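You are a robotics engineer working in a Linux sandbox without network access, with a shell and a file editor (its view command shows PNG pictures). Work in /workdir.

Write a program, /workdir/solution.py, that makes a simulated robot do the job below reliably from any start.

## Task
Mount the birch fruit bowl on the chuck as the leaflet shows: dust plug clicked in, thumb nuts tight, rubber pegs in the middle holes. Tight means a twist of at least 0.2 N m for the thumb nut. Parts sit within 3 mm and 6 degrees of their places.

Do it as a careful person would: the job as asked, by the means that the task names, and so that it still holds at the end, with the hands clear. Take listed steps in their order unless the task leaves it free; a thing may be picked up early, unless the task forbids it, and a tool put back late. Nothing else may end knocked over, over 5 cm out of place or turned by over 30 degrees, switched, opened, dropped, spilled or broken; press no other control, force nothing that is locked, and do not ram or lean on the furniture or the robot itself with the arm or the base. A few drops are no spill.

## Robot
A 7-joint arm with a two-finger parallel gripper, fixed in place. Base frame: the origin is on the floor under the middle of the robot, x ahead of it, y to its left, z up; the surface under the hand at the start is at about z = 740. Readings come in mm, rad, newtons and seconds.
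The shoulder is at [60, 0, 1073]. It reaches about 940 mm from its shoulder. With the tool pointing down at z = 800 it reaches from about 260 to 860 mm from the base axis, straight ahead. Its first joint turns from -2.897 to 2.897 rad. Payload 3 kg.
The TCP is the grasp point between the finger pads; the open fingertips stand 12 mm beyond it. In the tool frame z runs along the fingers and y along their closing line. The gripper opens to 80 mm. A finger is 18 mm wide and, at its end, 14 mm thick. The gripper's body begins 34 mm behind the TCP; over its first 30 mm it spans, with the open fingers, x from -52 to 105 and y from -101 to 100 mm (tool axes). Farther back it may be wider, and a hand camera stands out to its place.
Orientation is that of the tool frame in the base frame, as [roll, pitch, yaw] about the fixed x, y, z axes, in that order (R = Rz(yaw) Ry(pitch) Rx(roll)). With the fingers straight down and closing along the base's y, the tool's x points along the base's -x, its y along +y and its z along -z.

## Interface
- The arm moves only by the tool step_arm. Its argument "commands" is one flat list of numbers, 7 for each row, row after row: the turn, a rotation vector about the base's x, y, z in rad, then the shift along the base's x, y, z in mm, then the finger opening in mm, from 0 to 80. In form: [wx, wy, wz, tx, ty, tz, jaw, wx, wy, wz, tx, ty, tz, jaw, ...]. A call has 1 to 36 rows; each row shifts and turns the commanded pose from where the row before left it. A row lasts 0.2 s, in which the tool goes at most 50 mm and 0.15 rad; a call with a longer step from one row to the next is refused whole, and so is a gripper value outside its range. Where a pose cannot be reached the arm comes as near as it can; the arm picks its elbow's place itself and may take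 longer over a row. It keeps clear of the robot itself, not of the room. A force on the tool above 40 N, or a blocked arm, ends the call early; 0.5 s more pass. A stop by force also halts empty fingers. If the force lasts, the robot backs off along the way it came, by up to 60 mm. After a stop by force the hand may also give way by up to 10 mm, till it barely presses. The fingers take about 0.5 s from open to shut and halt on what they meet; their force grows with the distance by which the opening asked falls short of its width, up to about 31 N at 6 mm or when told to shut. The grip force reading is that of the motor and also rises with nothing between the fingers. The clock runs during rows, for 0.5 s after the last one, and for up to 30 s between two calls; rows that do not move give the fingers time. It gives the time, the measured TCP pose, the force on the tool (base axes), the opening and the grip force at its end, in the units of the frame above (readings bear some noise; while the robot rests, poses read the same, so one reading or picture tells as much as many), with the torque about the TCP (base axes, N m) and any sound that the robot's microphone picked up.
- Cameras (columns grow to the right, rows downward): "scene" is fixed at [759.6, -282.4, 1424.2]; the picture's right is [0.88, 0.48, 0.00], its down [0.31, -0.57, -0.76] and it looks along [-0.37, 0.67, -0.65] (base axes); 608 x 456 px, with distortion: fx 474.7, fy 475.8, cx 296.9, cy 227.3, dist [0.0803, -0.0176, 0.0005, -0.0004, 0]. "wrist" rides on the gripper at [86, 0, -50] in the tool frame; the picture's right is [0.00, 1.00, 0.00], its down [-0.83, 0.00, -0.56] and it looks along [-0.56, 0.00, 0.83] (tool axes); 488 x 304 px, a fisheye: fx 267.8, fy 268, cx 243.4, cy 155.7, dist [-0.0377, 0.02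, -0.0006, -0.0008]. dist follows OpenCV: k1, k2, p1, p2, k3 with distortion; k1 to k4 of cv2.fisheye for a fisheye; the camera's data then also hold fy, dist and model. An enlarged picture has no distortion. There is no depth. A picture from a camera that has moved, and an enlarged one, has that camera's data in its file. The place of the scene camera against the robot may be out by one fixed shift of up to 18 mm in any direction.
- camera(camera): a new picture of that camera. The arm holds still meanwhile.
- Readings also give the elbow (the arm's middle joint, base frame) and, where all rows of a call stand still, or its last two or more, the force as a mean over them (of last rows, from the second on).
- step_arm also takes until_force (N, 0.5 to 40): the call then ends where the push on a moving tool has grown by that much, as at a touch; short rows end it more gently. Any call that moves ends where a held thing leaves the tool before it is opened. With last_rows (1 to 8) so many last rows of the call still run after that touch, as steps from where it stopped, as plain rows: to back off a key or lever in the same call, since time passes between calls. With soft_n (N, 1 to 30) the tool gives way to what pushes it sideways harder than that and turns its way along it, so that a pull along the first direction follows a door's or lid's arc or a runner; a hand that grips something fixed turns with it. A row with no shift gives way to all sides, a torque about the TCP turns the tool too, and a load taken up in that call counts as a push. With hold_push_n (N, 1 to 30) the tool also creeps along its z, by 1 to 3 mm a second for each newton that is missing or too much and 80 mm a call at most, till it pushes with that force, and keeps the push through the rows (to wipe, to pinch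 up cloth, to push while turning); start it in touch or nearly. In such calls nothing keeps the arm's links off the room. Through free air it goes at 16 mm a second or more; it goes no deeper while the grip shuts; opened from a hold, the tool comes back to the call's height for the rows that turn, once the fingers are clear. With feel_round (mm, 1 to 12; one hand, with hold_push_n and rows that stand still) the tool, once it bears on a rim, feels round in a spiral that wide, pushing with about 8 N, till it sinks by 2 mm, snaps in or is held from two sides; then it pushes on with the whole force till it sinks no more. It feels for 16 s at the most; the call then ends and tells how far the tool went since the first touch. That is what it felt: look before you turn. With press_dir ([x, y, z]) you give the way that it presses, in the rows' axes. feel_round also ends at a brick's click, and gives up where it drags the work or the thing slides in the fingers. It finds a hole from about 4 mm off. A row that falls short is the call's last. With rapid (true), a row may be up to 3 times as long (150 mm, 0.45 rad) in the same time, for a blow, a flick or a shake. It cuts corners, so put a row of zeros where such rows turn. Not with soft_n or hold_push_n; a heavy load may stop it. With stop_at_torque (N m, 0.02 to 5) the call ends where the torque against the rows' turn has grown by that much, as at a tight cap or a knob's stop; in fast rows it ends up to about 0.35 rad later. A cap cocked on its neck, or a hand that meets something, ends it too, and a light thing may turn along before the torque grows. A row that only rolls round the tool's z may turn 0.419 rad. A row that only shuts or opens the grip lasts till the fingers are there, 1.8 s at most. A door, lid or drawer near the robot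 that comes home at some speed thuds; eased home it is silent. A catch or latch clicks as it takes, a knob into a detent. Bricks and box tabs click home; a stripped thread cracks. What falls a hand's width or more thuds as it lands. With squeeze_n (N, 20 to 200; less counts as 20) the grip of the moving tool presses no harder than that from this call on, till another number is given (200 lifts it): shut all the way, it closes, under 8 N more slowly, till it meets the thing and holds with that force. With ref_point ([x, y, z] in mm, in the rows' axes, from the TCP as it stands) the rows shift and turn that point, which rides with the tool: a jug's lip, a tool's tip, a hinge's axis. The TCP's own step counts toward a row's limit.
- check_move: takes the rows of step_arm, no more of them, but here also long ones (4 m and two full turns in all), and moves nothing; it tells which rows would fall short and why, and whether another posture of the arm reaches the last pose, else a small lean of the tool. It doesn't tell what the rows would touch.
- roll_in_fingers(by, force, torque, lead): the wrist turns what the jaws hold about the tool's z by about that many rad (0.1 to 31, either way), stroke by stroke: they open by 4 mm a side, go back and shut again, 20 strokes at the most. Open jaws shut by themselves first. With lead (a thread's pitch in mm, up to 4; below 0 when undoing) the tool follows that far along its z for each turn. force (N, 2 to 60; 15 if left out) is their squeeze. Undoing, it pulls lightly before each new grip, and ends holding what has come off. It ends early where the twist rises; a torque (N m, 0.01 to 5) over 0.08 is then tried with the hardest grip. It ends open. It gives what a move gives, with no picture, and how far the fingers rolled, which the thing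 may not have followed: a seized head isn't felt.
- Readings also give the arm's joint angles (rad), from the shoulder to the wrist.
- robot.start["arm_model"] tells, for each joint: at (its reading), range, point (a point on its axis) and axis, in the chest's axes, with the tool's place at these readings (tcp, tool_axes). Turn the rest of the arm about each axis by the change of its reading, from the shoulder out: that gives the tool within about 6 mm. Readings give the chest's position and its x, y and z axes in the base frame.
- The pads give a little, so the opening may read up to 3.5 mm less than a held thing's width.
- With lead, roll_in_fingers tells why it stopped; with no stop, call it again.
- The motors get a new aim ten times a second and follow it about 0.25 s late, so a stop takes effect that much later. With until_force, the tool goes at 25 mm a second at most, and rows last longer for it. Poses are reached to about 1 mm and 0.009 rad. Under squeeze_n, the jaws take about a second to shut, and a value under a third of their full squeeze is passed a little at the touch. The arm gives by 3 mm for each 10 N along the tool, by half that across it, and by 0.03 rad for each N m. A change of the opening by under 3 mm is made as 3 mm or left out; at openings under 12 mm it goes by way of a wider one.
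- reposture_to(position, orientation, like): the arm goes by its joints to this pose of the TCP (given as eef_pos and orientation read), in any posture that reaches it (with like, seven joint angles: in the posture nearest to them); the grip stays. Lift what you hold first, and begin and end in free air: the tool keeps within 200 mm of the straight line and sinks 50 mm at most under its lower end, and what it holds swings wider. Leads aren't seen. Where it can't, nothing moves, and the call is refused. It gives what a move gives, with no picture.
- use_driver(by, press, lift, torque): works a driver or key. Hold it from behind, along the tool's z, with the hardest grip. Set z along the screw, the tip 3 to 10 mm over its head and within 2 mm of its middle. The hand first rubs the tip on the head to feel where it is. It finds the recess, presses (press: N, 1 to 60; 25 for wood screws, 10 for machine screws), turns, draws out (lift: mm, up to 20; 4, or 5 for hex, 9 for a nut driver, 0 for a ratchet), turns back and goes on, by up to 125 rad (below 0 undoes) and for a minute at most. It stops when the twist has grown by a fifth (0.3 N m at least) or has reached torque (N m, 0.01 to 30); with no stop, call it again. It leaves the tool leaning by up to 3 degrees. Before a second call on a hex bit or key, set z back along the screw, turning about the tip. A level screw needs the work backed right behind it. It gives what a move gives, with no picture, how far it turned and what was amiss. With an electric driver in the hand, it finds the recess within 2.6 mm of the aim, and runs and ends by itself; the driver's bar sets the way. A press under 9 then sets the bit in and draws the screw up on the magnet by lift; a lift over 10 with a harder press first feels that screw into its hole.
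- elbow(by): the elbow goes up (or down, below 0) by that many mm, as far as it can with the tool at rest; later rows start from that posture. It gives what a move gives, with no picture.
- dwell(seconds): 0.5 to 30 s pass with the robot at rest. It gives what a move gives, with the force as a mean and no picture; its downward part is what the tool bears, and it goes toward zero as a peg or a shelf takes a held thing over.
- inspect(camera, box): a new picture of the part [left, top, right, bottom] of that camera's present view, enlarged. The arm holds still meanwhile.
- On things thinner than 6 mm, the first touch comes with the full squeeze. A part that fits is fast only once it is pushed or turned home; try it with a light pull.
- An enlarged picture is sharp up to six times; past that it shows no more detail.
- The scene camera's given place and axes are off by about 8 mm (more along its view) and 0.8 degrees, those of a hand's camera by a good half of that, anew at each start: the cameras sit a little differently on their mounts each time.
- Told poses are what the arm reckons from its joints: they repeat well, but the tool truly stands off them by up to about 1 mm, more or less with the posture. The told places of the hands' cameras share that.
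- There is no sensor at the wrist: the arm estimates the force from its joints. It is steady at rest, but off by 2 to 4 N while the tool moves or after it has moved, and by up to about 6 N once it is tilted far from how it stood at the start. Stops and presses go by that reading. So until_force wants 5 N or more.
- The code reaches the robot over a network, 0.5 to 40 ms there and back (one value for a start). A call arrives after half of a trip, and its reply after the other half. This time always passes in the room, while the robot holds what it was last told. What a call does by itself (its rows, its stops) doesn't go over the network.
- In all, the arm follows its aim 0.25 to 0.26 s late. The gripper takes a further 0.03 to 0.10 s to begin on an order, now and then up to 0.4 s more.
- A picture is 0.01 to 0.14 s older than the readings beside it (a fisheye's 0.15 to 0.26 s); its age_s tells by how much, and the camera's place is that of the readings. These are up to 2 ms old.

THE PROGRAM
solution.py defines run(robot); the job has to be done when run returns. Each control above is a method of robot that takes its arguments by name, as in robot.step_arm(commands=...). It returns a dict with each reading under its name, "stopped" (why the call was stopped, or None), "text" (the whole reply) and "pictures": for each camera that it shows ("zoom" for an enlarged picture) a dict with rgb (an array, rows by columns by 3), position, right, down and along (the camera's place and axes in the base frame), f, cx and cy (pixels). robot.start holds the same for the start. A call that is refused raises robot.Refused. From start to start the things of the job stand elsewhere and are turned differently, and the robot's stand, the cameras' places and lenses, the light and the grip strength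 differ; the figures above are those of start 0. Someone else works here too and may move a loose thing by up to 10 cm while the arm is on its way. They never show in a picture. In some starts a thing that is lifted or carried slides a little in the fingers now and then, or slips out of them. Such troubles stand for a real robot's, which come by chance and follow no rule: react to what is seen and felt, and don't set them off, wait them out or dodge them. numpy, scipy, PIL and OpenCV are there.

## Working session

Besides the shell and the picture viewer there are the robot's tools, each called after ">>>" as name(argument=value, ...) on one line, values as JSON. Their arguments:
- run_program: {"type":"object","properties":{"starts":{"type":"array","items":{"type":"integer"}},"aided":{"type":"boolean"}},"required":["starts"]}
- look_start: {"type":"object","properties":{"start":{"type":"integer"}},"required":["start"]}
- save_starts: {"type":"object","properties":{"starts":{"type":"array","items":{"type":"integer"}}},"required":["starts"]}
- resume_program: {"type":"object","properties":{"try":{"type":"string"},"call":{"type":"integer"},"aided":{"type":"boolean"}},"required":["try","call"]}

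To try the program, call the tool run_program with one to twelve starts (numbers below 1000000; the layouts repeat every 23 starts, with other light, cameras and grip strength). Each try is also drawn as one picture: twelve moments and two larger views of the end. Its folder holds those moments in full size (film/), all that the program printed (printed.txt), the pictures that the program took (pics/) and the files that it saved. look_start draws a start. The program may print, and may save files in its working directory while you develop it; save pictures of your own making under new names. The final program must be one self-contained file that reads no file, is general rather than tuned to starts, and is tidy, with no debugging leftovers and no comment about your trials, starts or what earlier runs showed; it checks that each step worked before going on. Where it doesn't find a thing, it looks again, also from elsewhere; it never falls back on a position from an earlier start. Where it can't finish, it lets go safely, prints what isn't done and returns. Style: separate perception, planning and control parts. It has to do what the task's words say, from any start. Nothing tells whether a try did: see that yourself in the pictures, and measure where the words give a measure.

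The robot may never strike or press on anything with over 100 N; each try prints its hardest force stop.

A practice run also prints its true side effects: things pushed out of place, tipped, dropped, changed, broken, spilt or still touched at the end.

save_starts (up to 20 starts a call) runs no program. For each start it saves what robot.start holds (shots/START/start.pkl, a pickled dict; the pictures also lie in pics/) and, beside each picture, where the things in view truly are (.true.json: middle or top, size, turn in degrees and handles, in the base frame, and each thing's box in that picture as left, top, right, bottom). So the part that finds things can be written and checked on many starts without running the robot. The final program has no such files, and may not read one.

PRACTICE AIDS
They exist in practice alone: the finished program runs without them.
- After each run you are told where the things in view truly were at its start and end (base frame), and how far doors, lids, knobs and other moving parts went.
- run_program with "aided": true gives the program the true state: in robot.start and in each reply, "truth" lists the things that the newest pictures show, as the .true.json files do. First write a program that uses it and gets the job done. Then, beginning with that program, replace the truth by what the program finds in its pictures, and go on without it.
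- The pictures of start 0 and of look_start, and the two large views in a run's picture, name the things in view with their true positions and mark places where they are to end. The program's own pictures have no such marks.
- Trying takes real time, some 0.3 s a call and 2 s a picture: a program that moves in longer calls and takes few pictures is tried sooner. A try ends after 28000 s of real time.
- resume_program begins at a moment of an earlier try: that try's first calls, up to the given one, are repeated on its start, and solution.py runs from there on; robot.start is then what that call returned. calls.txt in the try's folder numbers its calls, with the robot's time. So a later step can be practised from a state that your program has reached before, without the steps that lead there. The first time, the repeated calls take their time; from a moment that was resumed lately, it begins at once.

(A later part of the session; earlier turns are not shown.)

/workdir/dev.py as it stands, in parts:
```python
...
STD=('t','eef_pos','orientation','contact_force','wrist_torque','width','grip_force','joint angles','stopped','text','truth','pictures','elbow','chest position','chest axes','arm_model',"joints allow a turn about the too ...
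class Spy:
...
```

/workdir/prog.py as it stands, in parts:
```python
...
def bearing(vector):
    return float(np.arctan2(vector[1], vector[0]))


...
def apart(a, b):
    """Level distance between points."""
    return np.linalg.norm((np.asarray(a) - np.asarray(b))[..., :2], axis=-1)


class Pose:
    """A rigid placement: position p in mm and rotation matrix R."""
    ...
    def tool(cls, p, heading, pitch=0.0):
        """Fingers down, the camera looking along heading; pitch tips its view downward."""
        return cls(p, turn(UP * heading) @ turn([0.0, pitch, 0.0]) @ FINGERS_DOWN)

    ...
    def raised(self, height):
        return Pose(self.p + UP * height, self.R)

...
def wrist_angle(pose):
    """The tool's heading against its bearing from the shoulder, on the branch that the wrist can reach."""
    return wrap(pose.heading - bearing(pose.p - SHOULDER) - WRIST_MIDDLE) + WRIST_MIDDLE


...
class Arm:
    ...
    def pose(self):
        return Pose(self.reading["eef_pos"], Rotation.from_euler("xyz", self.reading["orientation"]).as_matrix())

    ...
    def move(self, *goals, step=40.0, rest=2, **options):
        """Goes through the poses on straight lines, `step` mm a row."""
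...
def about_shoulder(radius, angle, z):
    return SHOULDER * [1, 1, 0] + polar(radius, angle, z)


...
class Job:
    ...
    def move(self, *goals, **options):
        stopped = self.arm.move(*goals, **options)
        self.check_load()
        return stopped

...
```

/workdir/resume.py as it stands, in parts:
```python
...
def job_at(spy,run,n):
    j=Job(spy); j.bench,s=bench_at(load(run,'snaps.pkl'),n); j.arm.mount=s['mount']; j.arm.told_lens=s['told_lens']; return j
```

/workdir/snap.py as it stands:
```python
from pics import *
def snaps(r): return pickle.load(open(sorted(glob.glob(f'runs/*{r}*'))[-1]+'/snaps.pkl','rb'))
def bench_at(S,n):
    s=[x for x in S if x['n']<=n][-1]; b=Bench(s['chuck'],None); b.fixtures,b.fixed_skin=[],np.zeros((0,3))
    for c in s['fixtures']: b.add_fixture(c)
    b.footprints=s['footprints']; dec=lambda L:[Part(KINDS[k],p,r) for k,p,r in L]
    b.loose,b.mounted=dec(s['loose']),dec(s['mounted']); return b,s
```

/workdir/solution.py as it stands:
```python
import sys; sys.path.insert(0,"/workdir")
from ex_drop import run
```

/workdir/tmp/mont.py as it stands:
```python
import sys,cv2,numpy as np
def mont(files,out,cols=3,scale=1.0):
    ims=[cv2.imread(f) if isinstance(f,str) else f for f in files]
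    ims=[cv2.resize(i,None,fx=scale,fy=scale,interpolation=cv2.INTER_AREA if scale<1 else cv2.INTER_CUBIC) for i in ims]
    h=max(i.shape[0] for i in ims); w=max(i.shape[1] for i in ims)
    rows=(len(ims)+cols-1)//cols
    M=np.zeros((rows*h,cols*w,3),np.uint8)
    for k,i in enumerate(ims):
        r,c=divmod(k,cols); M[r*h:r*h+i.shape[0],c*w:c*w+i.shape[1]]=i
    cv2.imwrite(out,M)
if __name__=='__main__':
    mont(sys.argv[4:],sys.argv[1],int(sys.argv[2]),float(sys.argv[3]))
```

```bash
cd /workdir; cat tr.sh; cat resume.py; cat devrun.py; cat ex_drop.py; ls; N=1 ./tr.sh 041_start116 0 400 | cut -c1-220 | head -80
```

```text
#!/bin/bash
# usage: tr.sh run [from [to]] ; compact trace (N=1: notes only)
R=$(ls -d runs/*$1* | tail -1)
awk -v a=${2:-0} -v b=${3:-99999} '/^[0-9]/{n=$1} n>=a&&n<=b' $R/trace.txt | grep -v ' inspect \| camera ' | { if [ -n "$N" ]; then awk '/^[0-9]/{n=$1} /^#/{print n,$0}'; else cat; fi; } | sed -E -e 's/step_arm //; s/the force on the tool changed by as much as was asked[^"]*/FORCE/; s/, /,/g; s/ q7 [-0-9.]*//; s/ T \[[^]]*\]//; s/\[.mean force: [^]]*\].\]//; s/ +/ /g; s/(\] )\[[-0-9.,]*\] F/\1F/' | cut -c1-${W:-200}
"""helpers for resumed experiments: state from the snaps of an earlier run"""
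import sys,os; sys.path.insert(0,'/workdir')
from dev import *
import glob,re
def load(run,name): return pickle.load(open(sorted(glob.glob(f'/workdir/runs/*{run}*'))[-1]+'/'+name,'rb'))
from snap import bench_at
def which(robot,cands):
    """the (run, call) whose logged pose equals the resumed one"""
    p=robot.start['eef_pos']
    for run in cands:
        for l in open(sorted(glob.glob(f'/workdir/runs/*{run}*'))[-1]+'/trace.txt'):
            m=re.search(r'-> t (\S+) (\[.*?\])',l)
            if m and abs(float(m[1])-robot.start['t'])<0.35 and np.linalg.norm(np.subtract(eval(m[2]),p))<2: return run,int(l.split()[0])
    raise Exception(f"unknown moment {robot.start['t']} {p}")
def job_at(spy,run,n):
    j=Job(spy); j.bench,s=bench_at(load(run,'snaps.pkl'),n); j.arm.mount=s['mount']; j.arm.told_lens=s['told_lens']; return j
"""dev wrapper: runs prog with tracing"""
import sys; sys.path.insert(0,'/workdir')
from dev import *
import prog, traceback, time, os
def run(robot,inject=None):
    s=Spy(robot); state={}
    def wrapf(owner,name,show):
        f=getattr(owner,name)
        def g(*a,**k):
            fits.clear() if name in ('sight','sight_held') else 0
            r=f(*a,**k)
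            try: show(r,*a,**k)
            except Exception as e: s.note('show failed',name,repr(e))
            return r
        setattr(owner,name,g)
    def rv(p): return (Rotation.from_matrix(p.R).as_rotvec()*1000).round()
    fits=[]
    def keep(what,view,kind,guess,res,**k):
        if s.log: s.log[-1].setdefault('fits',[]).append(dict(what=what,kind=KINDS.index(kind) if kind else None,guess=guess,res=res,camera=view.camera,**k))
    wrapf(prog,'fit_shape',lambda r,*a,**k: fits.append(r))
    def sup(F): f=max(F,key=lambda f:f.support); return f'{f.support:.2f}/{f.shown:.2f}x{len(F)}'
    snaps=[]
    def snap(b,t):
        enc=lambda L:[(KINDS.index(p.kind),p.pose,p.rests) for p in L]
        snaps.append(dict(n=s.n,chuck=b.chuck,fixtures=list(b.fixtures),footprints=list(b.footprints),loose=enc(b.loose),mounted=enc(b.mounted),tool=t,mount=state['arm'].mount,told_lens=state['arm'].told_lens))
        pickle.dump(snaps,open('snaps.pkl','wb'))
    def m(b,arm):
        state.update(b=b,arm=arm); s.note('MAP mount',arm.mount.p,rv(arm.mount),'chuck',b.chuck.p,round(b.chuck.yaw,4),'missing',[b.missing(k) for k in KINDS],'fixtures',len(b.fixtures))
        s.extra=dict(mount=(arm.mount.p,arm.mount.R),chuck=(b.chuck.p,b.chuck.yaw),lens=arm.told_lens.p); snap(b,arm.pose)
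    wrapf(prog,'map_bench',m)
    def nx(r,b,k,t):
        s.note('NEXT',*([r[0].kind.name,r[0].spot.round(),round(r[0].pose.lean,2)] if r[0] else ['NONE']),'aside' if r[1] is prog.table_landings else ''); snap(b,t)
    wrapf(prog,'plan_next',nx)
    wrapf(Job,'line_up',lambda r,j,p,g: s.note(f'PLAN c{r.cost:.0f} pitch {np.pi-r.hand.lean:.2f} w {wrist_angle(r.hand):.1f} -> {np.pi-r.landing.lean:.2f} w {wrist_angle(r.landing):.1f} lean {(r.landing@r.held).lean:.2f} out {apart(r.way_out[1].p,r.hand.p):.0f} to',r.landing.p.round()))
    wrapf(Bench,'sight',lambda r,b,v,p,any_lie=True: (s.note('SIGHT',p.kind.name,r,p.spot,round(p.pose.lean,2),sup(fits)),keep('sight',v,p.kind,p.pose,max(fits,key=lambda f:f.support).pose,ok=r,any_lie=any_lie)))
    def sh(r,v,p,t):
        keep('held',v,p.kind,p.pose,r)
        s.note('HELD',p.kind.name,sup(fits),*( [t.R.T@(r(p.kind.pinch)-p.spot),(t.R.T@p.pose.turn_to(r)*1000).round()] if r else ['NONE']))
    wrapf(prog,'sight_held',sh)
    wrapf(Bench,'sight_seat',lambda r,b,v,p,bl: s.note('CHUCK',sup(fits[-1:]),r(p.spot)-p.spot,round(r.yaw*1000)))
    wrapf(Bench,'sight_placed',lambda r,b,v,p: (keep('placed',v,p.kind,p.pose,r),s.note('PLACED',p.kind.name,sup(fits[-3:]),*([r(p.kind.body).mean(0)-p.pose(p.kind.body).mean(0),'lean',round(r.lean*1000),'top',round(float(apart(r(UP*19),p.pose.p)),2)] if r else ['NONE']))))
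    wrapf(Job,'lower',lambda r,*a,**k: s.note('LOWER short',round(r,1)))
    wrapf(Job,'insert',lambda r,j,*a,**k: s.note('INSERT',j.load.kind.name,'short',round(r,1)))
    def pr(*a): s.note('PRINT',*a); print(f"[{s.n}]",*a)
    prog.print=pr
    if inject: inject(prog,s)
    try:
        prog.run(s)
        if s.truth:
            s.camera(camera='scene')
            for t in s.truth: s.note('TRUTH',t['name'],t['centre'],t.get('tilt'))
    except Exception: s.note(traceback.format_exc()); raise
    finally: s.save()
"""dev: full job with drops injected early in some carries"""
import sys; sys.path.insert(0,'/workdir')
import devrun, numpy as np
def injector(pick):
    def inject(prog,s):
        rng=np.random.default_rng(int(abs(np.sum(s.start['pictures']['scene']['position']))*10))
        plan=pick(prog,rng); s.note('DROPS',[(k.name,n) for k,n in plan]); count={}; armed=[False]
        take,run=prog.Job.take,prog.Arm.run
        def t(j,part,dest):
            r=take(j,part,dest); count[part.kind]=count.get(part.kind,0)+1; armed[0]=(part.kind,count[part.kind]) in plan; return r
        def r(a,steps,openings=None,**o):
            if armed[0] and len(steps)>6:
                armed[0]=False; k=int(rng.integers(2,5)) if abs(a.width-27)<2 else int(rng.integers(5,max(6,len(steps)-4))); w=a.width
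                run(a,steps[:k+2],[0.0]*k+[min(80,w+10)]*2); s.note('DROPPED at',a.pose.p); run(a,[np.zeros(6)]*4); return 'dropped'
            return run(a,steps,openings,**o)
        prog.Job.take,prog.Arm.run=t,r
    return inject
def pick(p,rng):
    return [[(p.PLUGS,1),(p.NUTS,int(rng.integers(1,5))),(p.PLATES,int(rng.integers(1,5)))][rng.choice(3,p=[0.25,0.35,0.4])],(p.PEGS,int(rng.integers(1,9)))]
def short(prog,s):
    injector(lambda p,rng:[(p.PLUGS,1),(p.PLATES,int(rng.integers(1,5)))])(prog,s)
    out=prog.Bench.outstanding; prog.Bench.outstanding=lambda b:[k for k in out(b) if k in (prog.PLUGS,prog.PLATES)]
def run(robot): devrun.run(robot,short)
__pycache__
an.py
build.sh
dev.py
devlib.py
devrun.py
ex_bowl.py
ex_drop.py
ex_post.py
geo1.py
geo2.py
geo3.py
geo4.py
pics
pics.py
prog.py
resume.py
runs
shots
sm.sh
snap.py
solution.py
src
start0
stub.py
sub.py
t28.py
t30.py
t_b2.py
t_b3.py
t_b57.py
t_bias.py
t_bowl.py
t_cal.py
t_cal3.py
t_ch.py
t_det.py
t_end.py
t_fs.py
t_groove.py
t_held.py
t_held2.py
t_lag.py
t_lp.py
t_map.py
t_next.py
t_obs.py
t_peg.py
t_peg2.py
t_pl.py
t_pl2.py
t_pl3.py
t_plan.py
t_plan2.py
t_ps.py
t_ps2.py
t_ps3.py
t_ps4.py
t_r.py
t_reach.py
t_reach2.py
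t_shine.py
t_shine2.py
t_sight.py
t_sim.py
t_sk.py
t_top.py
tmp
tr.sh
 # DROPS [('dust plug',1),('jaw plate',2)]
38 # SIGHT fruit bowl True [708.98 286.6 796.81] 0.0 0.88/1.00x1
38 # SIGHT jaw plate True [269.11 417.64 754.91] 0.0 0.80/1.00x1
38 # SIGHT jaw plate True [308.53 723.77 756.37] 0.0 0.99/1.00x1
38 # SIGHT jaw plate True [141.91 588.82 754.3 ] 0.0 0.84/1.00x1
38 # SIGHT jaw plate False [231.93 206.62 755.52] 0.0 0.06/1.00x1
38 # SIGHT jaw plate False [798.93 -45.38 755.52] 0.0 0.05/1.00x1
38 # SIGHT jaw plate False [747.93 92.62 755.52] 0.0 0.09/0.34x1
38 # SIGHT jaw plate False [581.33 310.02 845.52] 0.0 0.05/1.00x1
38 # SIGHT jaw plate False [539.33 424.02 845.52] 0.0 0.17/0.93x1
38 # SIGHT jaw plate False [545.33 277.02 845.52] 0.0 0.05/0.98x1
38 # SIGHT jaw plate False [512.33 331.02 845.52] 0.0 0.08/0.99x1
38 # SIGHT jaw plate False [602.33 277.02 845.52] 0.0 0.04/0.96x1
38 # SIGHT jaw plate False [563.33 238.02 845.52] 0.0 0.04/1.00x1
38 # SIGHT dust plug True [369.56 245.76 759.14] 0.0 1.00/1.00x1
38 # SIGHT thumb nut True [543. 215.91 759.84] 0.0 0.87/1.00x1
38 # SIGHT thumb nut True [594.59 170.34 759.8 ] 0.0 0.90/1.00x1
38 # SIGHT thumb nut True [561.96 56.35 759.75] 0.0 0.88/1.00x1
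38 # SIGHT thumb nut True [502.83 73.02 759.81] 0.0 0.85/1.00x1
38 # SIGHT rubber peg True [714.51 55.34 763.43] 0.0 1.00/0.84x1
38 # SIGHT rubber peg True [782.42 58.15 763.5 ] 0.0 1.00/0.47x1
38 # SIGHT rubber peg True [746.95 22.51 763.39] 0.0 1.00/1.00x1
38 # SIGHT rubber peg False [859.43 -42.38 763.52] 0.0 0.29/1.00x1
38 # SIGHT rubber peg False [ 776.93 -124.88 763.52] 0.0 0.27/1.00x1
38 # SIGHT rubber peg False [818.93 -84.38 763.52] 0.0 0.34/1.00x1
64 # SIGHT jaw plate False [771.93 74.62 755.52] 0.0 0.07/0.73x1
64 # SIGHT jaw plate False [267.93 131.62 755.52] 0.0 0.03/1.00x1
64 # SIGHT jaw plate False [774.93 23.62 755.52] 0.0 0.13/0.67x1
64 # SIGHT jaw plate False [300.93 155.62 755.52] 0.0 0.03/1.00x1
64 # SIGHT jaw plate True [430.15 576.52 754.37] 0.0 0.63/0.67x1
64 # SIGHT rubber peg True [751.2 91.31 763.42] 0.0 1.00/1.00x1
64 # SIGHT rubber peg False [274.43 208.12 763.52] 0.0 0.21/1.00x1
64 # SIGHT rubber peg False [ 781.43 -130.88 763.52] 0.0 0.22/1.00x1
64 # SIGHT rubber peg False [493.43 -9.38 763.52] 0.0 0.13/1.00x1
64 # SIGHT rubber peg False [553.33 340.52 838.52] 0.0 0.32/1.00x1
64 # SIGHT rubber peg False [416.83 340.52 838.52] 0.0 0.18/1.00x1
64 # SIGHT rubber peg False [490.33 436.52 838.52] 0.0 0.21/0.87x1
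78 # SIGHT rubber peg True [785.79 128.33 763.46] 0.0 1.00/1.00x1
78 # SIGHT rubber peg True [821.47 163.69 763.45] 0.0 1.00/1.00x1
78 # SIGHT rubber peg True [818.29 95.6 763.46] 0.0 1.00/1.00x1
78 # SIGHT rubber peg True [853.85 130.92 763.44] 0.0 1.00/1.00x1
78 # MAP mount [0.04 4.16 8.75] [ 5. -1. -1.] chuck [494.93 382.62 821.52] -0.0045 missing [0,0,0,0,0] fixtures 15
78 # NEXT dust plug [370. 246. 759.] 0.0 
85 # SIGHT dust plug True [370.02 245.7 759.78] 0.0 1.00/1.00x1
85 # PLAN c3 pitch 0.00 w 0.1 -> 0.00 w 0.1 lean 0.00 out 0 to [495. 383. 839.]
91 # DROPPED at [390.7 268.1 897.7]
92 # PRINT Trouble: a dust plug slipped out of the fingers.
94 # SIGHT dust plug True [419.59 323.99 744.87] 3.14 0.99/1.00x15
94 # NEXT dust plug [420. 324. 745.] 3.14 aside
101 # SIGHT dust plug True [418.63 322.4 745.77] 3.14 1.00/1.00x1
107 # SIGHT dust plug True [419.42 323.5 746.36] 3.14 0.91/0.82x1
113 # SIGHT dust plug True [418.75 322.2 746.56] 3.14 1.00/1.00x1
119 # SIGHT dust plug True [419.3 323.16 746.48] 3.14 0.93/0.83x1
125 # SIGHT dust plug True [418.7 322.3 746.56] 3.14 1.00/1.00x1
125 # PRINT Trouble: no settled way was found to take a dust plug.
125 # NEXT dust plug [419. 322. 747.] 3.14 aside
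131 # SIGHT dust plug True [419.21 323.26 746.65] 3.14 0.92/0.83x1
136 # SIGHT dust plug True [418.4 322.67 746.58] 3.14 1.00/1.00x1
141 # SIGHT dust plug True [419.15 323.42 746.48] 3.14 0.92/0.84x1
146 # SIGHT dust plug True [418.22 322.34 746.63] 3.14 1.00/1.00x1
151 # SIGHT dust plug True [419.14 323.42 746.59] 3.14 0.92/0.84x1
151 # PRINT Trouble: no settled way was found to take a dust plug.
151 # NEXT dust plug [419. 323. 747.] 3.14 aside
156 # SIGHT dust plug True [418.72 322.72 746.56] 3.14 1.00/1.00x1
156 # PLAN c255 pitch 0.75 w 2.9 -> 0.40 w 1.2 lean 1.99 out 0 to [415. 159. 763.]
165 # LOWER short 3.5
167 # SIGHT dust plug True [414.17 154.26 757.22] 1.22 0.90/1.00x15
167 # NEXT dust plug [414. 154. 757.] 1.22 aside
172 # SIGHT dust plug True [413.09 154.39 757.14] 1.14 0.96/1.00x1
172 # PLAN c34 pitch 0.75 w 1.1 -> 0.40 w 2.3 lean 0.01 out 0 to [417. 167. 766.]
181 # LOWER short 4.7
183 # SIGHT dust plug True [414.76 167.15 760.86] 0.01 0.96/1.00x1
183 # NEXT dust plug [415. 167. 761.] 0.01 
188 # SIGHT dust plug True [415.36 167.4 760.64] 0.01 0.94/1.00x1
188 # PLAN c4 pitch 0.00 w 0.3 -> 0.01 w 1.8 lean 0.00 out 0 to [495. 383. 839.]
196 # HELD dust plug 0.96/0.55x2 [-0.04 -0.3 -0.67] [ 0. -1. 0.]
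196 # CHUCK 0.99/0.54x1 [ 0.68 -0.12 0.88] -1
199 # LOWER short 0.5
199 # INSERT dust plug short 0.5
201 # CHUCK 0.99/0.64x1 [ 0.73 -0.19 0.82] -1
```

```bash
cd /workdir; W=260 ./tr.sh 041_start116 200 260; grep -n '^2[0-9][0-9] ' runs/*041_start116*/trace.txt | head -30 | cut -c1-400; cat dev.py
```

```text
200 2r d=[0.0,0.0,0.0] j=36 -> t 339.6 [495.0,382.0,839.9] F [-0.5,-2.5,-1.5] w 35.8 0.1 
201 5r d=[0.2,-0.9,55.0] j=36 -> t 341.1 [495.7,381.2,893.2] F [-1.3,-2.8,-1.2] w 35.8 0.0 
# CHUCK 0.99/0.64x1 [ 0.73 -0.19 0.82] -1
# PLACED dust plug 0.90/1.00x3 [-0.85 0.3 -0.54] lean 26 top 0.99
203 check_move 6r every row is in reach
204 14r d=[-0.4,1.2,-13.4] j=0 -> t 344.7 [495.6,382.7,879.5] F [-1.6,-3.6,1.6] w 0.0 18.2 
205 elbow {'by': 150} -> t 345.5 [495.4,382.4,879.5] F [-1.3,-3.9,0.6] w 0.0 17.9 ['out of reach,approached as far as the arm can: row 1']
206 3r d=[-0.1,-0.0,-21.1] j=0 -> t 346.7 [496.1,382.1,857.9] F [-1.8,-2.6,0.0] w 0.0 17.7 
207 18r d=[-0.8,0.3,-23.1] j=0 {'until_force': 20.0} -> t 350.6 [494.6,382.7,846.2] F [-0.8,-4.6,1.0] w 0.0 17.9 ['heard: snap',"stopped in row 17: FORCE"]
208 1r d=[0.7,-0.3,28.6] j=0 -> t 351.3 [495.4,382.9,874.3] F [-1.0,-3.5,-2.9] w 0.0 18.6 
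209 4r d=[-0.1,-0.5,15.5] j=43 -> t 352.6 [495.5,382.4,889.4] F [-1.1,-2.5,-2.6] w 42.7 0.0 
# CHUCK 1.00/0.70x1 [ 0.43 -0.57 0.51] 0
# PLACED dust plug 0.89/1.00x3 [ 0.02 0.95 -1.41] lean 18 top 1.03
# NEXT jaw plate [430. 577. 754.] 0.0 
211 check_move 13r would fall short: row 3,4,5,6,7,8,9,10,11 (row 3: joint 1 at its end (1 is at the shoulder); short by 18.0 mm and 0.157 rad; another posture of the arm reaches the last pose)
# PRINT Trouble: a joint of the arm would come to its end on the way.
# NEXT jaw plate [430. 577. 754.] 0.0 
212 check_move 13r would fall short: row 3,4,5,6,7,8,9,10,11 (row 3: joint 1 at its end (1 is at the shoulder); short by 26.0 mm and 0.175 rad; another posture of the arm reaches the last pose)
# PRINT Trouble: a joint of the arm would come to its end on the way.
# NEXT jaw plate [430. 577. 754.] 0.0 
213 check_move 13r would fall short: row 3,4,5,6,7,8,9,10,11,12 (row 3: joint 1 at its end (1 is at the shoulder); short by 44.0 mm and 0.244 rad; another posture of the arm reaches the last pose)
# PRINT Trouble: a joint of the arm would come to its end on the way.
# NEXT jaw plate [430. 577. 754.] 0.0 
214 check_move 19r would fall short: row 4,5,6,7,8,9,10,11,12,13,14,15,16,17,18,19 (row 4: joint 1 at its end (1 is at the shoulder); short by 29.0 mm and 0.279 rad; another posture of the arm reaches the last pose)
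# PRINT Trouble: a joint of the arm would come to its end on the way.
# NEXT jaw plate [430. 577. 754.] 0.0 
215 check_move 13r would fall short: row 4,5,6,7,8,9,10,11 (row 4: joint 1 at its end (1 is at the shoulder); short by 25.0 mm and 0.157 rad; another posture of the arm reaches the last pose)
# PRINT Trouble: a joint of the arm would come to its end on the way.
# NEXT jaw plate [430. 577. 754.] 0.0 aside
216 check_move 11r would fall short: row 2,3,4,5,6,7,8,9,10,11 (row 2: joint 1 at its end (1 is at the shoulder); short by 27.0 mm and 0.035 rad; another posture of the arm reaches the last pose)
# PRINT Trouble: a joint of the arm would come to its end on the way.
# NEXT jaw plate [430. 577. 754.] 0.0 
217 check_move 13r would fall short: row 3,4,5,6,7,8,9,10,11 (row 3: joint 1 at its end (1 is at the shoulder); short by 26.0 mm and 0.175 rad; another posture of the arm reaches the last pose)
# PRINT Trouble: a joint of the arm would come to its end on the way.
# NEXT jaw plate [430. 577. 754.] 0.0 aside
218 check_move 13r would fall short: row 2,3,4,5,6,7,8,9,10,11,12,13 (row 2: joint 1 at its end (1 is at the shoulder); short by 55.0 mm and 0.122 rad; another posture of the arm reaches the last pose)
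# PRINT Trouble: a joint of the arm would come to its end on the way.
# PRINT Stopped: too many tries have failed. Not done: jaw plate.
219 2r d=[0.0,0.0,0.0] j=59 -> t 384.1 [495.5,382.4,889.4] F [-1.0,-2.8,-2.9] w 58.7 0.0 
220 4r d=[0.0,0.0,80.0] j=59 -> t 385.4 [495.1,382.3,969.7] F [-0.2,-3.4,-1.6] w 58.7 0.1 
# TRUTH jaw plate [263.0,417.0,750.0] 0
# TRUTH jaw plate [432.0,568.0,750.0] 0
# TRUTH jaw plate [312.0,725.0,750.0] 0
# TRUTH jaw plate [147.0,581.0,750.0] 0
# TRUTH rubber peg [714.0,57.0,761.0] 0
# TRUTH rubber peg [747.0,24.0,761.0] 0
# TRUTH rubber peg [750.0,92.0,761.0] 0
# TRUTH rubber peg [782.0,59.0,761.0] 0
# TRUTH rubber peg [785.0,127.0,761.0] 0
# TRUTH rubber peg [817.0,95.0,761.0] 0
# TRUTH rubber peg [820.0,163.0,761.0] 0
# TRUTH rubber peg [853.0,130.0,761.0] 0
# TRUTH birch fruit bowl [705.0,286.0,772.0] 0
# TRUTH dust plug [495.0,382.0,820.0] 0
# TRUTH thumb nut [542.0,216.0,752.0] 0
# TRUTH thumb nut [594.0,171.0,752.0] 0
279:200 step_arm 2r d=[0.0, 0.0, 0.0] j=36  -> t 339.6 [495.0, 382.0, 839.9] [-3.13, 0.012, -0.616] F [-0.5, -2.5, -1.5] T [0.26, -0.1, 0.07] w 35.8 0.1 q7 -1.155 ['mean force: [-0.57, -2.48, -1.46]']
280:201 step_arm 5r d=[0.2, -0.9, 55.0] j=36  -> t 341.1 [495.7, 381.2, 893.2] [-3.136, 0.016, -0.607] F [-1.3, -2.8, -1.2] T [0.22, -0.35, -0.1] w 35.8 0.0 q7 -1.208 ['mean force: [-1.3, -2.38, -1.17]']
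281:202 inspect {'camera': 'wrist', 'box': [100, 36, 371, 290]}
284:203 check_move 6r every row is in reach
285:204 step_arm 14r d=[-0.4, 1.2, -13.4] j=0  -> t 344.7 [495.6, 382.7, 879.5] [-3.142, 0.002, -1.957] F [-1.6, -3.6, 1.6] T [0.34, -0.4, -0.03] w 0.0 18.2 q7 0.11 ['mean force: [-1.52, -3.48, 1.51]']
286:205 elbow {'by': 150} -> t 345.5 [495.4, 382.4, 879.5] [3.14, 0.002, -1.955] F [-1.3, -3.9, 0.6] T [0.44, -0.36, 0.0] w 0.0 17.9 q7 0.087 ['out of reach, approached as far as the arm can: row 1']
287:206 step_arm 3r d=[-0.1, -0.0, -21.1] j=0  -> t 346.7 [496.1, 382.1, 857.9] [-3.142, 0.002, -1.957] F [-1.8, -2.6, 0.0] T [0.26, -0.41, 0.09] w 0.0 17.7 q7 0.129 
288:207 step_arm 18r d=[-0.8, 0.3, -23.1] j=0 {'until_force': 20.0} -> t 350.6 [494.6, 382.7, 846.2] [-3.14, 0.003, -1.957] F [-0.8, -4.6, 1.0] T [0.39, -0.26, 0.21] w 0.0 17.9 q7 0.195 ['heard: snap', "stopped in row 17: the force on the tool changed by as much as was asked; the commanded pose now lies on the row's line, as far along as the tool got"]
289:208 step_arm 1r d=[0.7, -0.3, 28.6] j=0  -> t 351.3 [495.4, 382.9, 874.3] [-3.14, 0.005, -1.955] F [-1.0, -3.5, -2.9] T [0.17, -0.24, -0.09] w 0.0 18.6 q7 0.173 
290:209 step_arm 4r d=[-0.1, -0.5, 15.5] j=43  -> t 352.6 [495.5, 382.4, 889.4] [-3.141, 0.005, -1.957] F [-1.1, -2.5, -2.6] T [0.21, -0.18, -0.13] w 42.7 0.0 q7 0.161 ['mean force: [-1.12, -2.62, -2.59]']
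291:210 inspect {'camera': 'wrist', 'box': [101, 40, 360, 283]}
295:211 check_move 13r would fall short: row 3, 4, 5, 6, 7, 8, 9, 10, 11 (row 3: joint 1 at its end (1 is at the shoulder); short by 18.0 mm and 0.157 rad; another posture of the arm reaches the last pose)
298:212 check_move 13r would fall short: row 3, 4, 5, 6, 7, 8, 9, 10, 11 (row 3: joint 1 at its end (1 is at the shoulder); short by 26.0 mm and 0.175 rad; another posture of the arm reaches the last pose)
301:213 check_move 13r would fall short: row 3, 4, 5, 6, 7, 8, 9, 10, 11, 12 (row 3: joint 1 at its end (1 is at the shoulder); short by 44.0 mm and 0.244 rad; another posture of the arm reaches the last pose)
304:214 check_move 19r would fall short: row 4, 5, 6, 7, 8, 9, 10, 11, 12, 13, 14, 15, 16, 17, 18, 19 (row 4: joint 1 at its end (1 is at the shoulder); short by 29.0 mm and 0.279 rad; another posture of the arm reaches the last pose)
307:215 check_move 13r would fall short: row 4, 5, 6, 7, 8, 9, 10, 11 (row 4: joint 1 at its end (1 is at the shoulder); short by 25.0 mm and 0.157 rad; another posture of the arm reaches the last pose)
310:216 check_move 11r would fall short: row 2, 3, 4, 5, 6, 7, 8, 9, 10, 11 (row 2: joint 1 at its end (1 is at the shoulder); short by 27.0 mm and 0.035 rad; another posture of the arm reaches the last pose)
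313:217 check_move 13r would fall short: row 3, 4, 5, 6, 7, 8, 9, 10, 11 (row 3: joint 1 at its end (1 is at the shoulder); short by 26.0 mm and 0.175 rad; another posture of the arm reaches the last pose)
316:218 check_move 13r would fall short: row 2, 3, 4, 5, 6, 7, 8, 9, 10, 11, 12, 13 (row 2: joint 1 at its end (1 is at the shoulder); short by 55.0 mm and 0.122 rad; another posture of the arm reaches the last pose)
319:219 step_arm 2r d=[0.0, 0.0, 0.0] j=59  -> t 384.1 [495.5, 382.4, 889.4] [-3.141, 0.005, -1.957] F [-1.0, -2.8, -2.9] T [0.23, -0.16, -0.14] w 58.7 0.0 q7 0.161 ['mean force: [-1.04, -2.65, -2.75]']
320:220 step_arm 4r d=[0.0, 0.0, 80.0] j=59  -> t 385.4 [495.1, 382.3, 969.7] [-3.14, 0.009, -1.946] F [-0.2, -3.4, -1.6] T [0.36, -0.17, -0.02] w 58.7 0.1 q7 0.093 ['mean force: [-0.46, -3.59, -1.46]']
321:221 camera {'camera': 'scene'}
import sys, pickle, numpy as np
sys.path.insert(0,'/workdir')
from prog import *
np.set_printoptions(suppress=True,linewidth=200,precision=2)
STD=('t','eef_pos','orientation','contact_force','wrist_torque','width','grip_force','joint angles','stopped','text','truth','pictures','elbow','chest position','chest axes','arm_model',"joints allow a turn about the tool's z of")
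class Spy:
    def __init__(s,robot,verbose=True):
        s.r=robot; s.start=robot.start; s.Refused=robot.Refused; s.log=[]; s.tag=''; s.extra=None; s.last=robot.start; s.n=0; s.f=open('trace.txt','w'); s.truth=robot.start.get('truth')
    def __getattr__(s,name):
        def call(**k):
            r=getattr(s.r,name)(**k); s.n+=1
            if 'truth' in r: s.truth=r['truth']
            if 'eef_pos' in r:
                s.last=r
                o={a:b for a,b in k.items() if a!='commands'}
                if 'commands' in k:
                    c=np.reshape(k['commands'],(-1,7)); o=f"{len(c)}r d={c[:,3:6].sum(0).round(1).tolist()} j={c[-1,6]:.0f} {o or ''}"
                ex=[l for l in r['text'].split('\n') if l.split(':')[0] not in STD]
                print(s.n,name,o,'-> t',r['t'],r['eef_pos'],r['orientation'],'F',r['contact_force'],'T',r['wrist_torque'],'w',r['width'],r['grip_force'],'q7',r['joint angles'][6],ex or '',file=s.f,flush=True)
            else: print(s.n,name,k if name!='check_move' else f"{len(k['commands'])//7}r "+r['text'],file=s.f,flush=True)
            for n,p in r.get('pictures',{}).items():
                s.log.append(dict(n=s.n,extra=s.extra,tag=s.tag,pic=p,cam=k.get('camera'),st={a:s.last[a] for a in STD[:8]},truth=r.get('truth')))
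            return r
        return call
    def note(s,*a): print('#',*a,file=s.f,flush=True)
    def save(s): pickle.dump(s.log,open('log.pkl','wb'))
def cal0():
    p,R,cp,cy=pickle.load(open('/workdir/tmp/cal0.pkl','rb')); return Pose(p,R),Pose.level(cp,cy)
def cube(c,h): return np.array(c,float)+np.array(list(itertools.product((-h,h),repeat=3)))
def side(v,c,xr,zr,res,grid=5):
    c=np.array(c,float); d=unit((c-v.camera.p)*[1,1,0]); e=np.cross(d,UP)
    X,Z=np.meshgrid(np.arange(xr[0],xr[1],res),np.arange(zr[1],zr[0],-res))
    im=v.sample(v.rgb,v.project(c+X[...,None]*e+Z[...,None]*UP))[...,::-1].astype(np.uint8).copy()
    for x in np.arange(np.ceil(xr[0]/grid)*grid,xr[1],grid):
        for z in np.arange(np.ceil(zr[0]/grid)*grid,zr[1],grid): cv2.circle(im,(int(round((x-xr[0])/res)),int(round((zr[1]-z)/res))),1 if x and z else 2,(0,255,0),-1)
    return im
def bgr(l): return np.ascontiguousarray((l['pic']['rgb'] if isinstance(l,dict) else l.rgb)[...,::-1]).astype(np.uint8)
sys.path.insert(0,'/workdir/tmp')
from mont import mont

def tool_of(l):
    st=l['st']; return Pose(st['eef_pos'],Rotation.from_euler('xyz',st['orientation']).as_matrix())
LENS=np.array([86.2,0,-50.45])
def view_of(l,mount=Pose(),lens=None):
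    """lens: told_lens.p for the TCP-based position (None: the told position)"""
    if l['cam']=='scene': return View(l['pic'])
    T=tool_of(l); v=View(l['pic'],[T(grown(s,1.2)) for s in fingers(l['st']['width'])])
    return v.placed((v.camera if lens is None else Pose(T(lens),v.camera.R))@mount)
def draw(v,shape,pose,im=None,col=(0,255,0),k=1):
    im=bgr(v).copy() if im is None else im
    p,n=shape.outline(v,pose)
    for q in v.project(pose(p)): cv2.circle(im,(int(round(q[0]*k)),int(round(q[1]*k))),0 if k<2 else 1,col,-1)
    return im
```

```bash
cd /workdir; cat ex_post.py
```

```text
from resume import *
import time
def run(robot):
    s=Spy(robot); j=job_at(s,'032_start73',115); arm=j.arm; arm.opening=0.0
    def show(t): print(t,arm.pose.p,'w %.1f tilt %.2f'%(wrist_angle(arm.pose),np.pi-arm.pose.lean),arm.reading['joint angles'],arm.reading['t'],arm.width,[l[:100] for l in arm.reading['text'].split('\n') if l.split(':')[0] not in STD])
    a=arm.pose; b=bearing(a.p-SHOULDER); n=0
    for like in (1,0):
     for z,d in ((1100,520),(1000,520),(1200,450),(1100,650),(1100,380)):
      for w in (2.5,0.8,-0.8,3.3):
        home=Pose.tool(about_shoulder(d,b,z),b+w); n+=1
        try:
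            arm.reading=s.reposture_to(position=home.p.tolist(),orientation=Rotation.from_matrix(home.R).as_euler('xyz').tolist(),**(dict(like=[b,0,0,2.0,0,1.1,-w]) if like else {})); show(f'repost {n} {like} {z} {d} {w}')
            if abs(arm.reading['joint angles'][4])<1: return
        except robot.Refused as e: print(n,end=' ')
```

```bash
cd /workdir; cat > ex_post.py <<'E'
from resume import *
def run(robot):
    s=Spy(robot); j=job_at(s,'041_start116',210); arm=j.arm; arm.opening=43.0
    def show(t): print(t,arm.pose.p,'w %.1f tilt %.2f'%(wrist_angle(arm.pose),np.pi-arm.pose.lean),arm.reading['joint angles'],arm.reading['elbow'],arm.reading['t'],arm.width,[l[:200] for l in arm.reading['text'].split('\n') if l.split(':')[0] not in STD])
    show('start')
    arm.move(arm.pose.raised(1100-arm.pose.p[2])); show('raised')
    a=arm.pose; b=bearing(a.p-SHOULDER); n=0
    for like in (1,0):
     for z,d in ((1100,apart(a.p,SHOULDER)),(1100,480),(1200,450),(1100,650),(1100,380)):
      for w in (wrist_angle(a),0.3,2.5,-0.8):
        home=Pose.tool(about_shoulder(d,b,z),b+w); n+=1
        try:
            arm.reading=s.reposture_to(position=home.p.tolist(),orientation=Rotation.from_matrix(home.R).as_euler('xyz').tolist(),**(dict(like=[b,0,0,2.0,0,1.1,-w]) if like else {})); show(f'repost {n} {like} {z} {d} {w}')
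            if abs(arm.reading['joint angles'][2])<0.5: return
        except robot.Refused as e: print(n,str(e)[:150])
E
echo "from ex_post import run" > solution.py; ls runs | grep 041
```

```text
041_start116
041_start117
041_start118
041_start120
041_start121
041_start123
041_start124
041_start125
```

>>> resume_program(try="041_start116", call=210)

```text
start 116: the program crashed; ended at 353 s after 0 calls; force stops 0; side effects: none; picture: runs/042_start116/film.png
truly, at the start (base frame, mm): jaw plate middle [263.0, 417.0, 750.0], turned 162.0 degrees; jaw plate middle [432.0, 568.0, 750.0], turned -40.0 degrees; jaw plate middle [312.0, 725.0, 750.0], turned 32.0 degrees; jaw plate middle [147.0, 581.0, 750.0], turned -30.0 degrees; rubber peg middle [714.0, 57.0, 761.0], turned -45.0 degrees; rubber peg middle [747.0, 24.0, 761.0], turned -45.0 degrees; rubber peg middle [750.0, 92.0, 761.0], turned -45.0 degrees; rubber peg middle [782.0, 59.0, 761.0], turned -45.0 degrees; rubber peg middle [785.0, 127.0, 761.0], turned -45.0 degrees; rubber peg middle [817.0, 95.0, 761.0], turned -45.0 degrees; rubber peg middle [820.0, 163.0, 761.0], turned -45.0 degrees; rubber peg middle [853.0, 130.0, 761.0], turned -45.0 degrees; birch fruit bowl middle [705.0, 286.0, 772.0], turned -57.0 degrees; dust plug middle [369.0, 245.0, 753.0], turned -55.0 degrees; thumb nut middle [542.0, 216.0, 752.0], turned 103.0 degrees; thumb nut middle [594.0, 171.0, 752.0], turned -42.0 degrees
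truly, at the end (base frame, mm): jaw plate middle [263.0, 417.0, 750.0], turned 162.0 degrees; jaw plate middle [432.0, 568.0, 750.0], turned -40.0 degrees; jaw plate middle [312.0, 725.0, 750.0], turned 32.0 degrees; jaw plate middle [147.0, 581.0, 750.0], turned -30.0 degrees; rubber peg middle [714.0, 57.0, 761.0], turned -45.0 degrees; rubber peg middle [747.0, 24.0, 761.0], turned -45.0 degrees; rubber peg middle [750.0, 92.0, 761.0], turned -45.0 degrees; rubber peg middle [782.0, 59.0, 761.0], turned -45.0 degrees; rubber peg middle [785.0, 127.0, 761.0], turned -45.0 degrees; rubber peg middle [817.0, 95.0, 761.0], turned -45.0 degrees; rubber peg middle [820.0, 163.0, 761.0], turned -45.0 degrees; rubber peg middle [853.0, 130.0, 761.0], turned -45.0 degrees; birch fruit bowl middle [705.0, 286.0, 772.0], turned -57.0 degrees; dust plug middle [495.0, 382.0, 820.0], turned -72.0 degrees; thumb nut middle [542.0, 216.0, 752.0], turned 103.0 degrees; thumb nut middle [594.0, 171.0, 752.0], turned -42.0 degrees
Traceback (most recent call last):
  File "solution.py", line 1, in <module>
    from ex_post import run
ModuleNotFoundError: No module named 'ex_post'
```

```bash
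cd /workdir; cat stub.py; sed 's/devrun/ex_post/' stub.py > solution.py; cat solution.py
```

```text
import sys; sys.path.insert(0,"/workdir")
from devrun import run
import sys; sys.path.insert(0,"/workdir")
from ex_post import run
```

>>> resume_program(try="041_start116", call=210)

```text
start 116: the program ran to its end; ended at 359 s after 3 calls; force stops 0; side effects: none; picture: runs/043_start116/film.png
truly, at the start (base frame, mm): jaw plate middle [263.0, 417.0, 750.0], turned 162.0 degrees; jaw plate middle [432.0, 568.0, 750.0], turned -40.0 degrees; jaw plate middle [312.0, 725.0, 750.0], turned 32.0 degrees; jaw plate middle [147.0, 581.0, 750.0], turned -30.0 degrees; rubber peg middle [714.0, 57.0, 761.0], turned -45.0 degrees; rubber peg middle [747.0, 24.0, 761.0], turned -45.0 degrees; rubber peg middle [750.0, 92.0, 761.0], turned -45.0 degrees; rubber peg middle [782.0, 59.0, 761.0], turned -45.0 degrees; rubber peg middle [785.0, 127.0, 761.0], turned -45.0 degrees; rubber peg middle [817.0, 95.0, 761.0], turned -45.0 degrees; rubber peg middle [820.0, 163.0, 761.0], turned -45.0 degrees; rubber peg middle [853.0, 130.0, 761.0], turned -45.0 degrees; birch fruit bowl middle [705.0, 286.0, 772.0], turned -57.0 degrees; dust plug middle [369.0, 245.0, 753.0], turned -55.0 degrees; thumb nut middle [542.0, 216.0, 752.0], turned 103.0 degrees; thumb nut middle [594.0, 171.0, 752.0], turned -42.0 degrees
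truly, at the end (base frame, mm): jaw plate middle [263.0, 417.0, 750.0], turned 162.0 degrees; jaw plate middle [432.0, 568.0, 750.0], turned -40.0 degrees; jaw plate middle [312.0, 725.0, 750.0], turned 32.0 degrees; jaw plate middle [147.0, 581.0, 750.0], turned -30.0 degrees; rubber peg middle [714.0, 57.0, 761.0], turned -45.0 degrees; rubber peg middle [747.0, 24.0, 761.0], turned -45.0 degrees; rubber peg middle [750.0, 92.0, 761.0], turned -45.0 degrees; rubber peg middle [782.0, 59.0, 761.0], turned -45.0 degrees; rubber peg middle [785.0, 127.0, 761.0], turned -45.0 degrees; rubber peg middle [817.0, 95.0, 761.0], turned -45.0 degrees; rubber peg middle [820.0, 163.0, 761.0], turned -45.0 degrees; rubber peg middle [853.0, 130.0, 761.0], turned -45.0 degrees; birch fruit bowl middle [705.0, 286.0, 772.0], turned -57.0 degrees; dust plug middle [495.0, 382.0, 820.0], turned -72.0 degrees; thumb nut middle [542.0, 216.0, 752.0], turned 103.0 degrees; thumb nut middle [594.0, 171.0, 752.0], turned -42.0 degrees
start [495.5 382.5 889.7] w 0.5 tilt 0.01 [2.731, -0.871, -1.906, 2.039, -1.005, 1.025, 0.161] [329.0, -32.0, 1256.1] 352.6 42.7 ['1.55 times; it has an f, cx and cy of its own']
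raised [ 495.2  382.8 1099.9] w 0.5 tilt 0.01 [2.546, -0.684, -1.529, 1.861, -0.7, 1.368, 0.007] [269.0, -41.8, 1320.0] 355.0 42.7 ['mean force: [0.5, -1.65, -1.74]']
repost 1 1 1100 579.5988957891483 0.4651687263533749 [ 495.   382.6 1100.1] w 0.5 tilt 0.00 [0.707, 0.075, 0.014, 1.899, -0.003, 1.169, -0.459] [140.0, 70.0, 1382.1] 358.7 42.7 []
```

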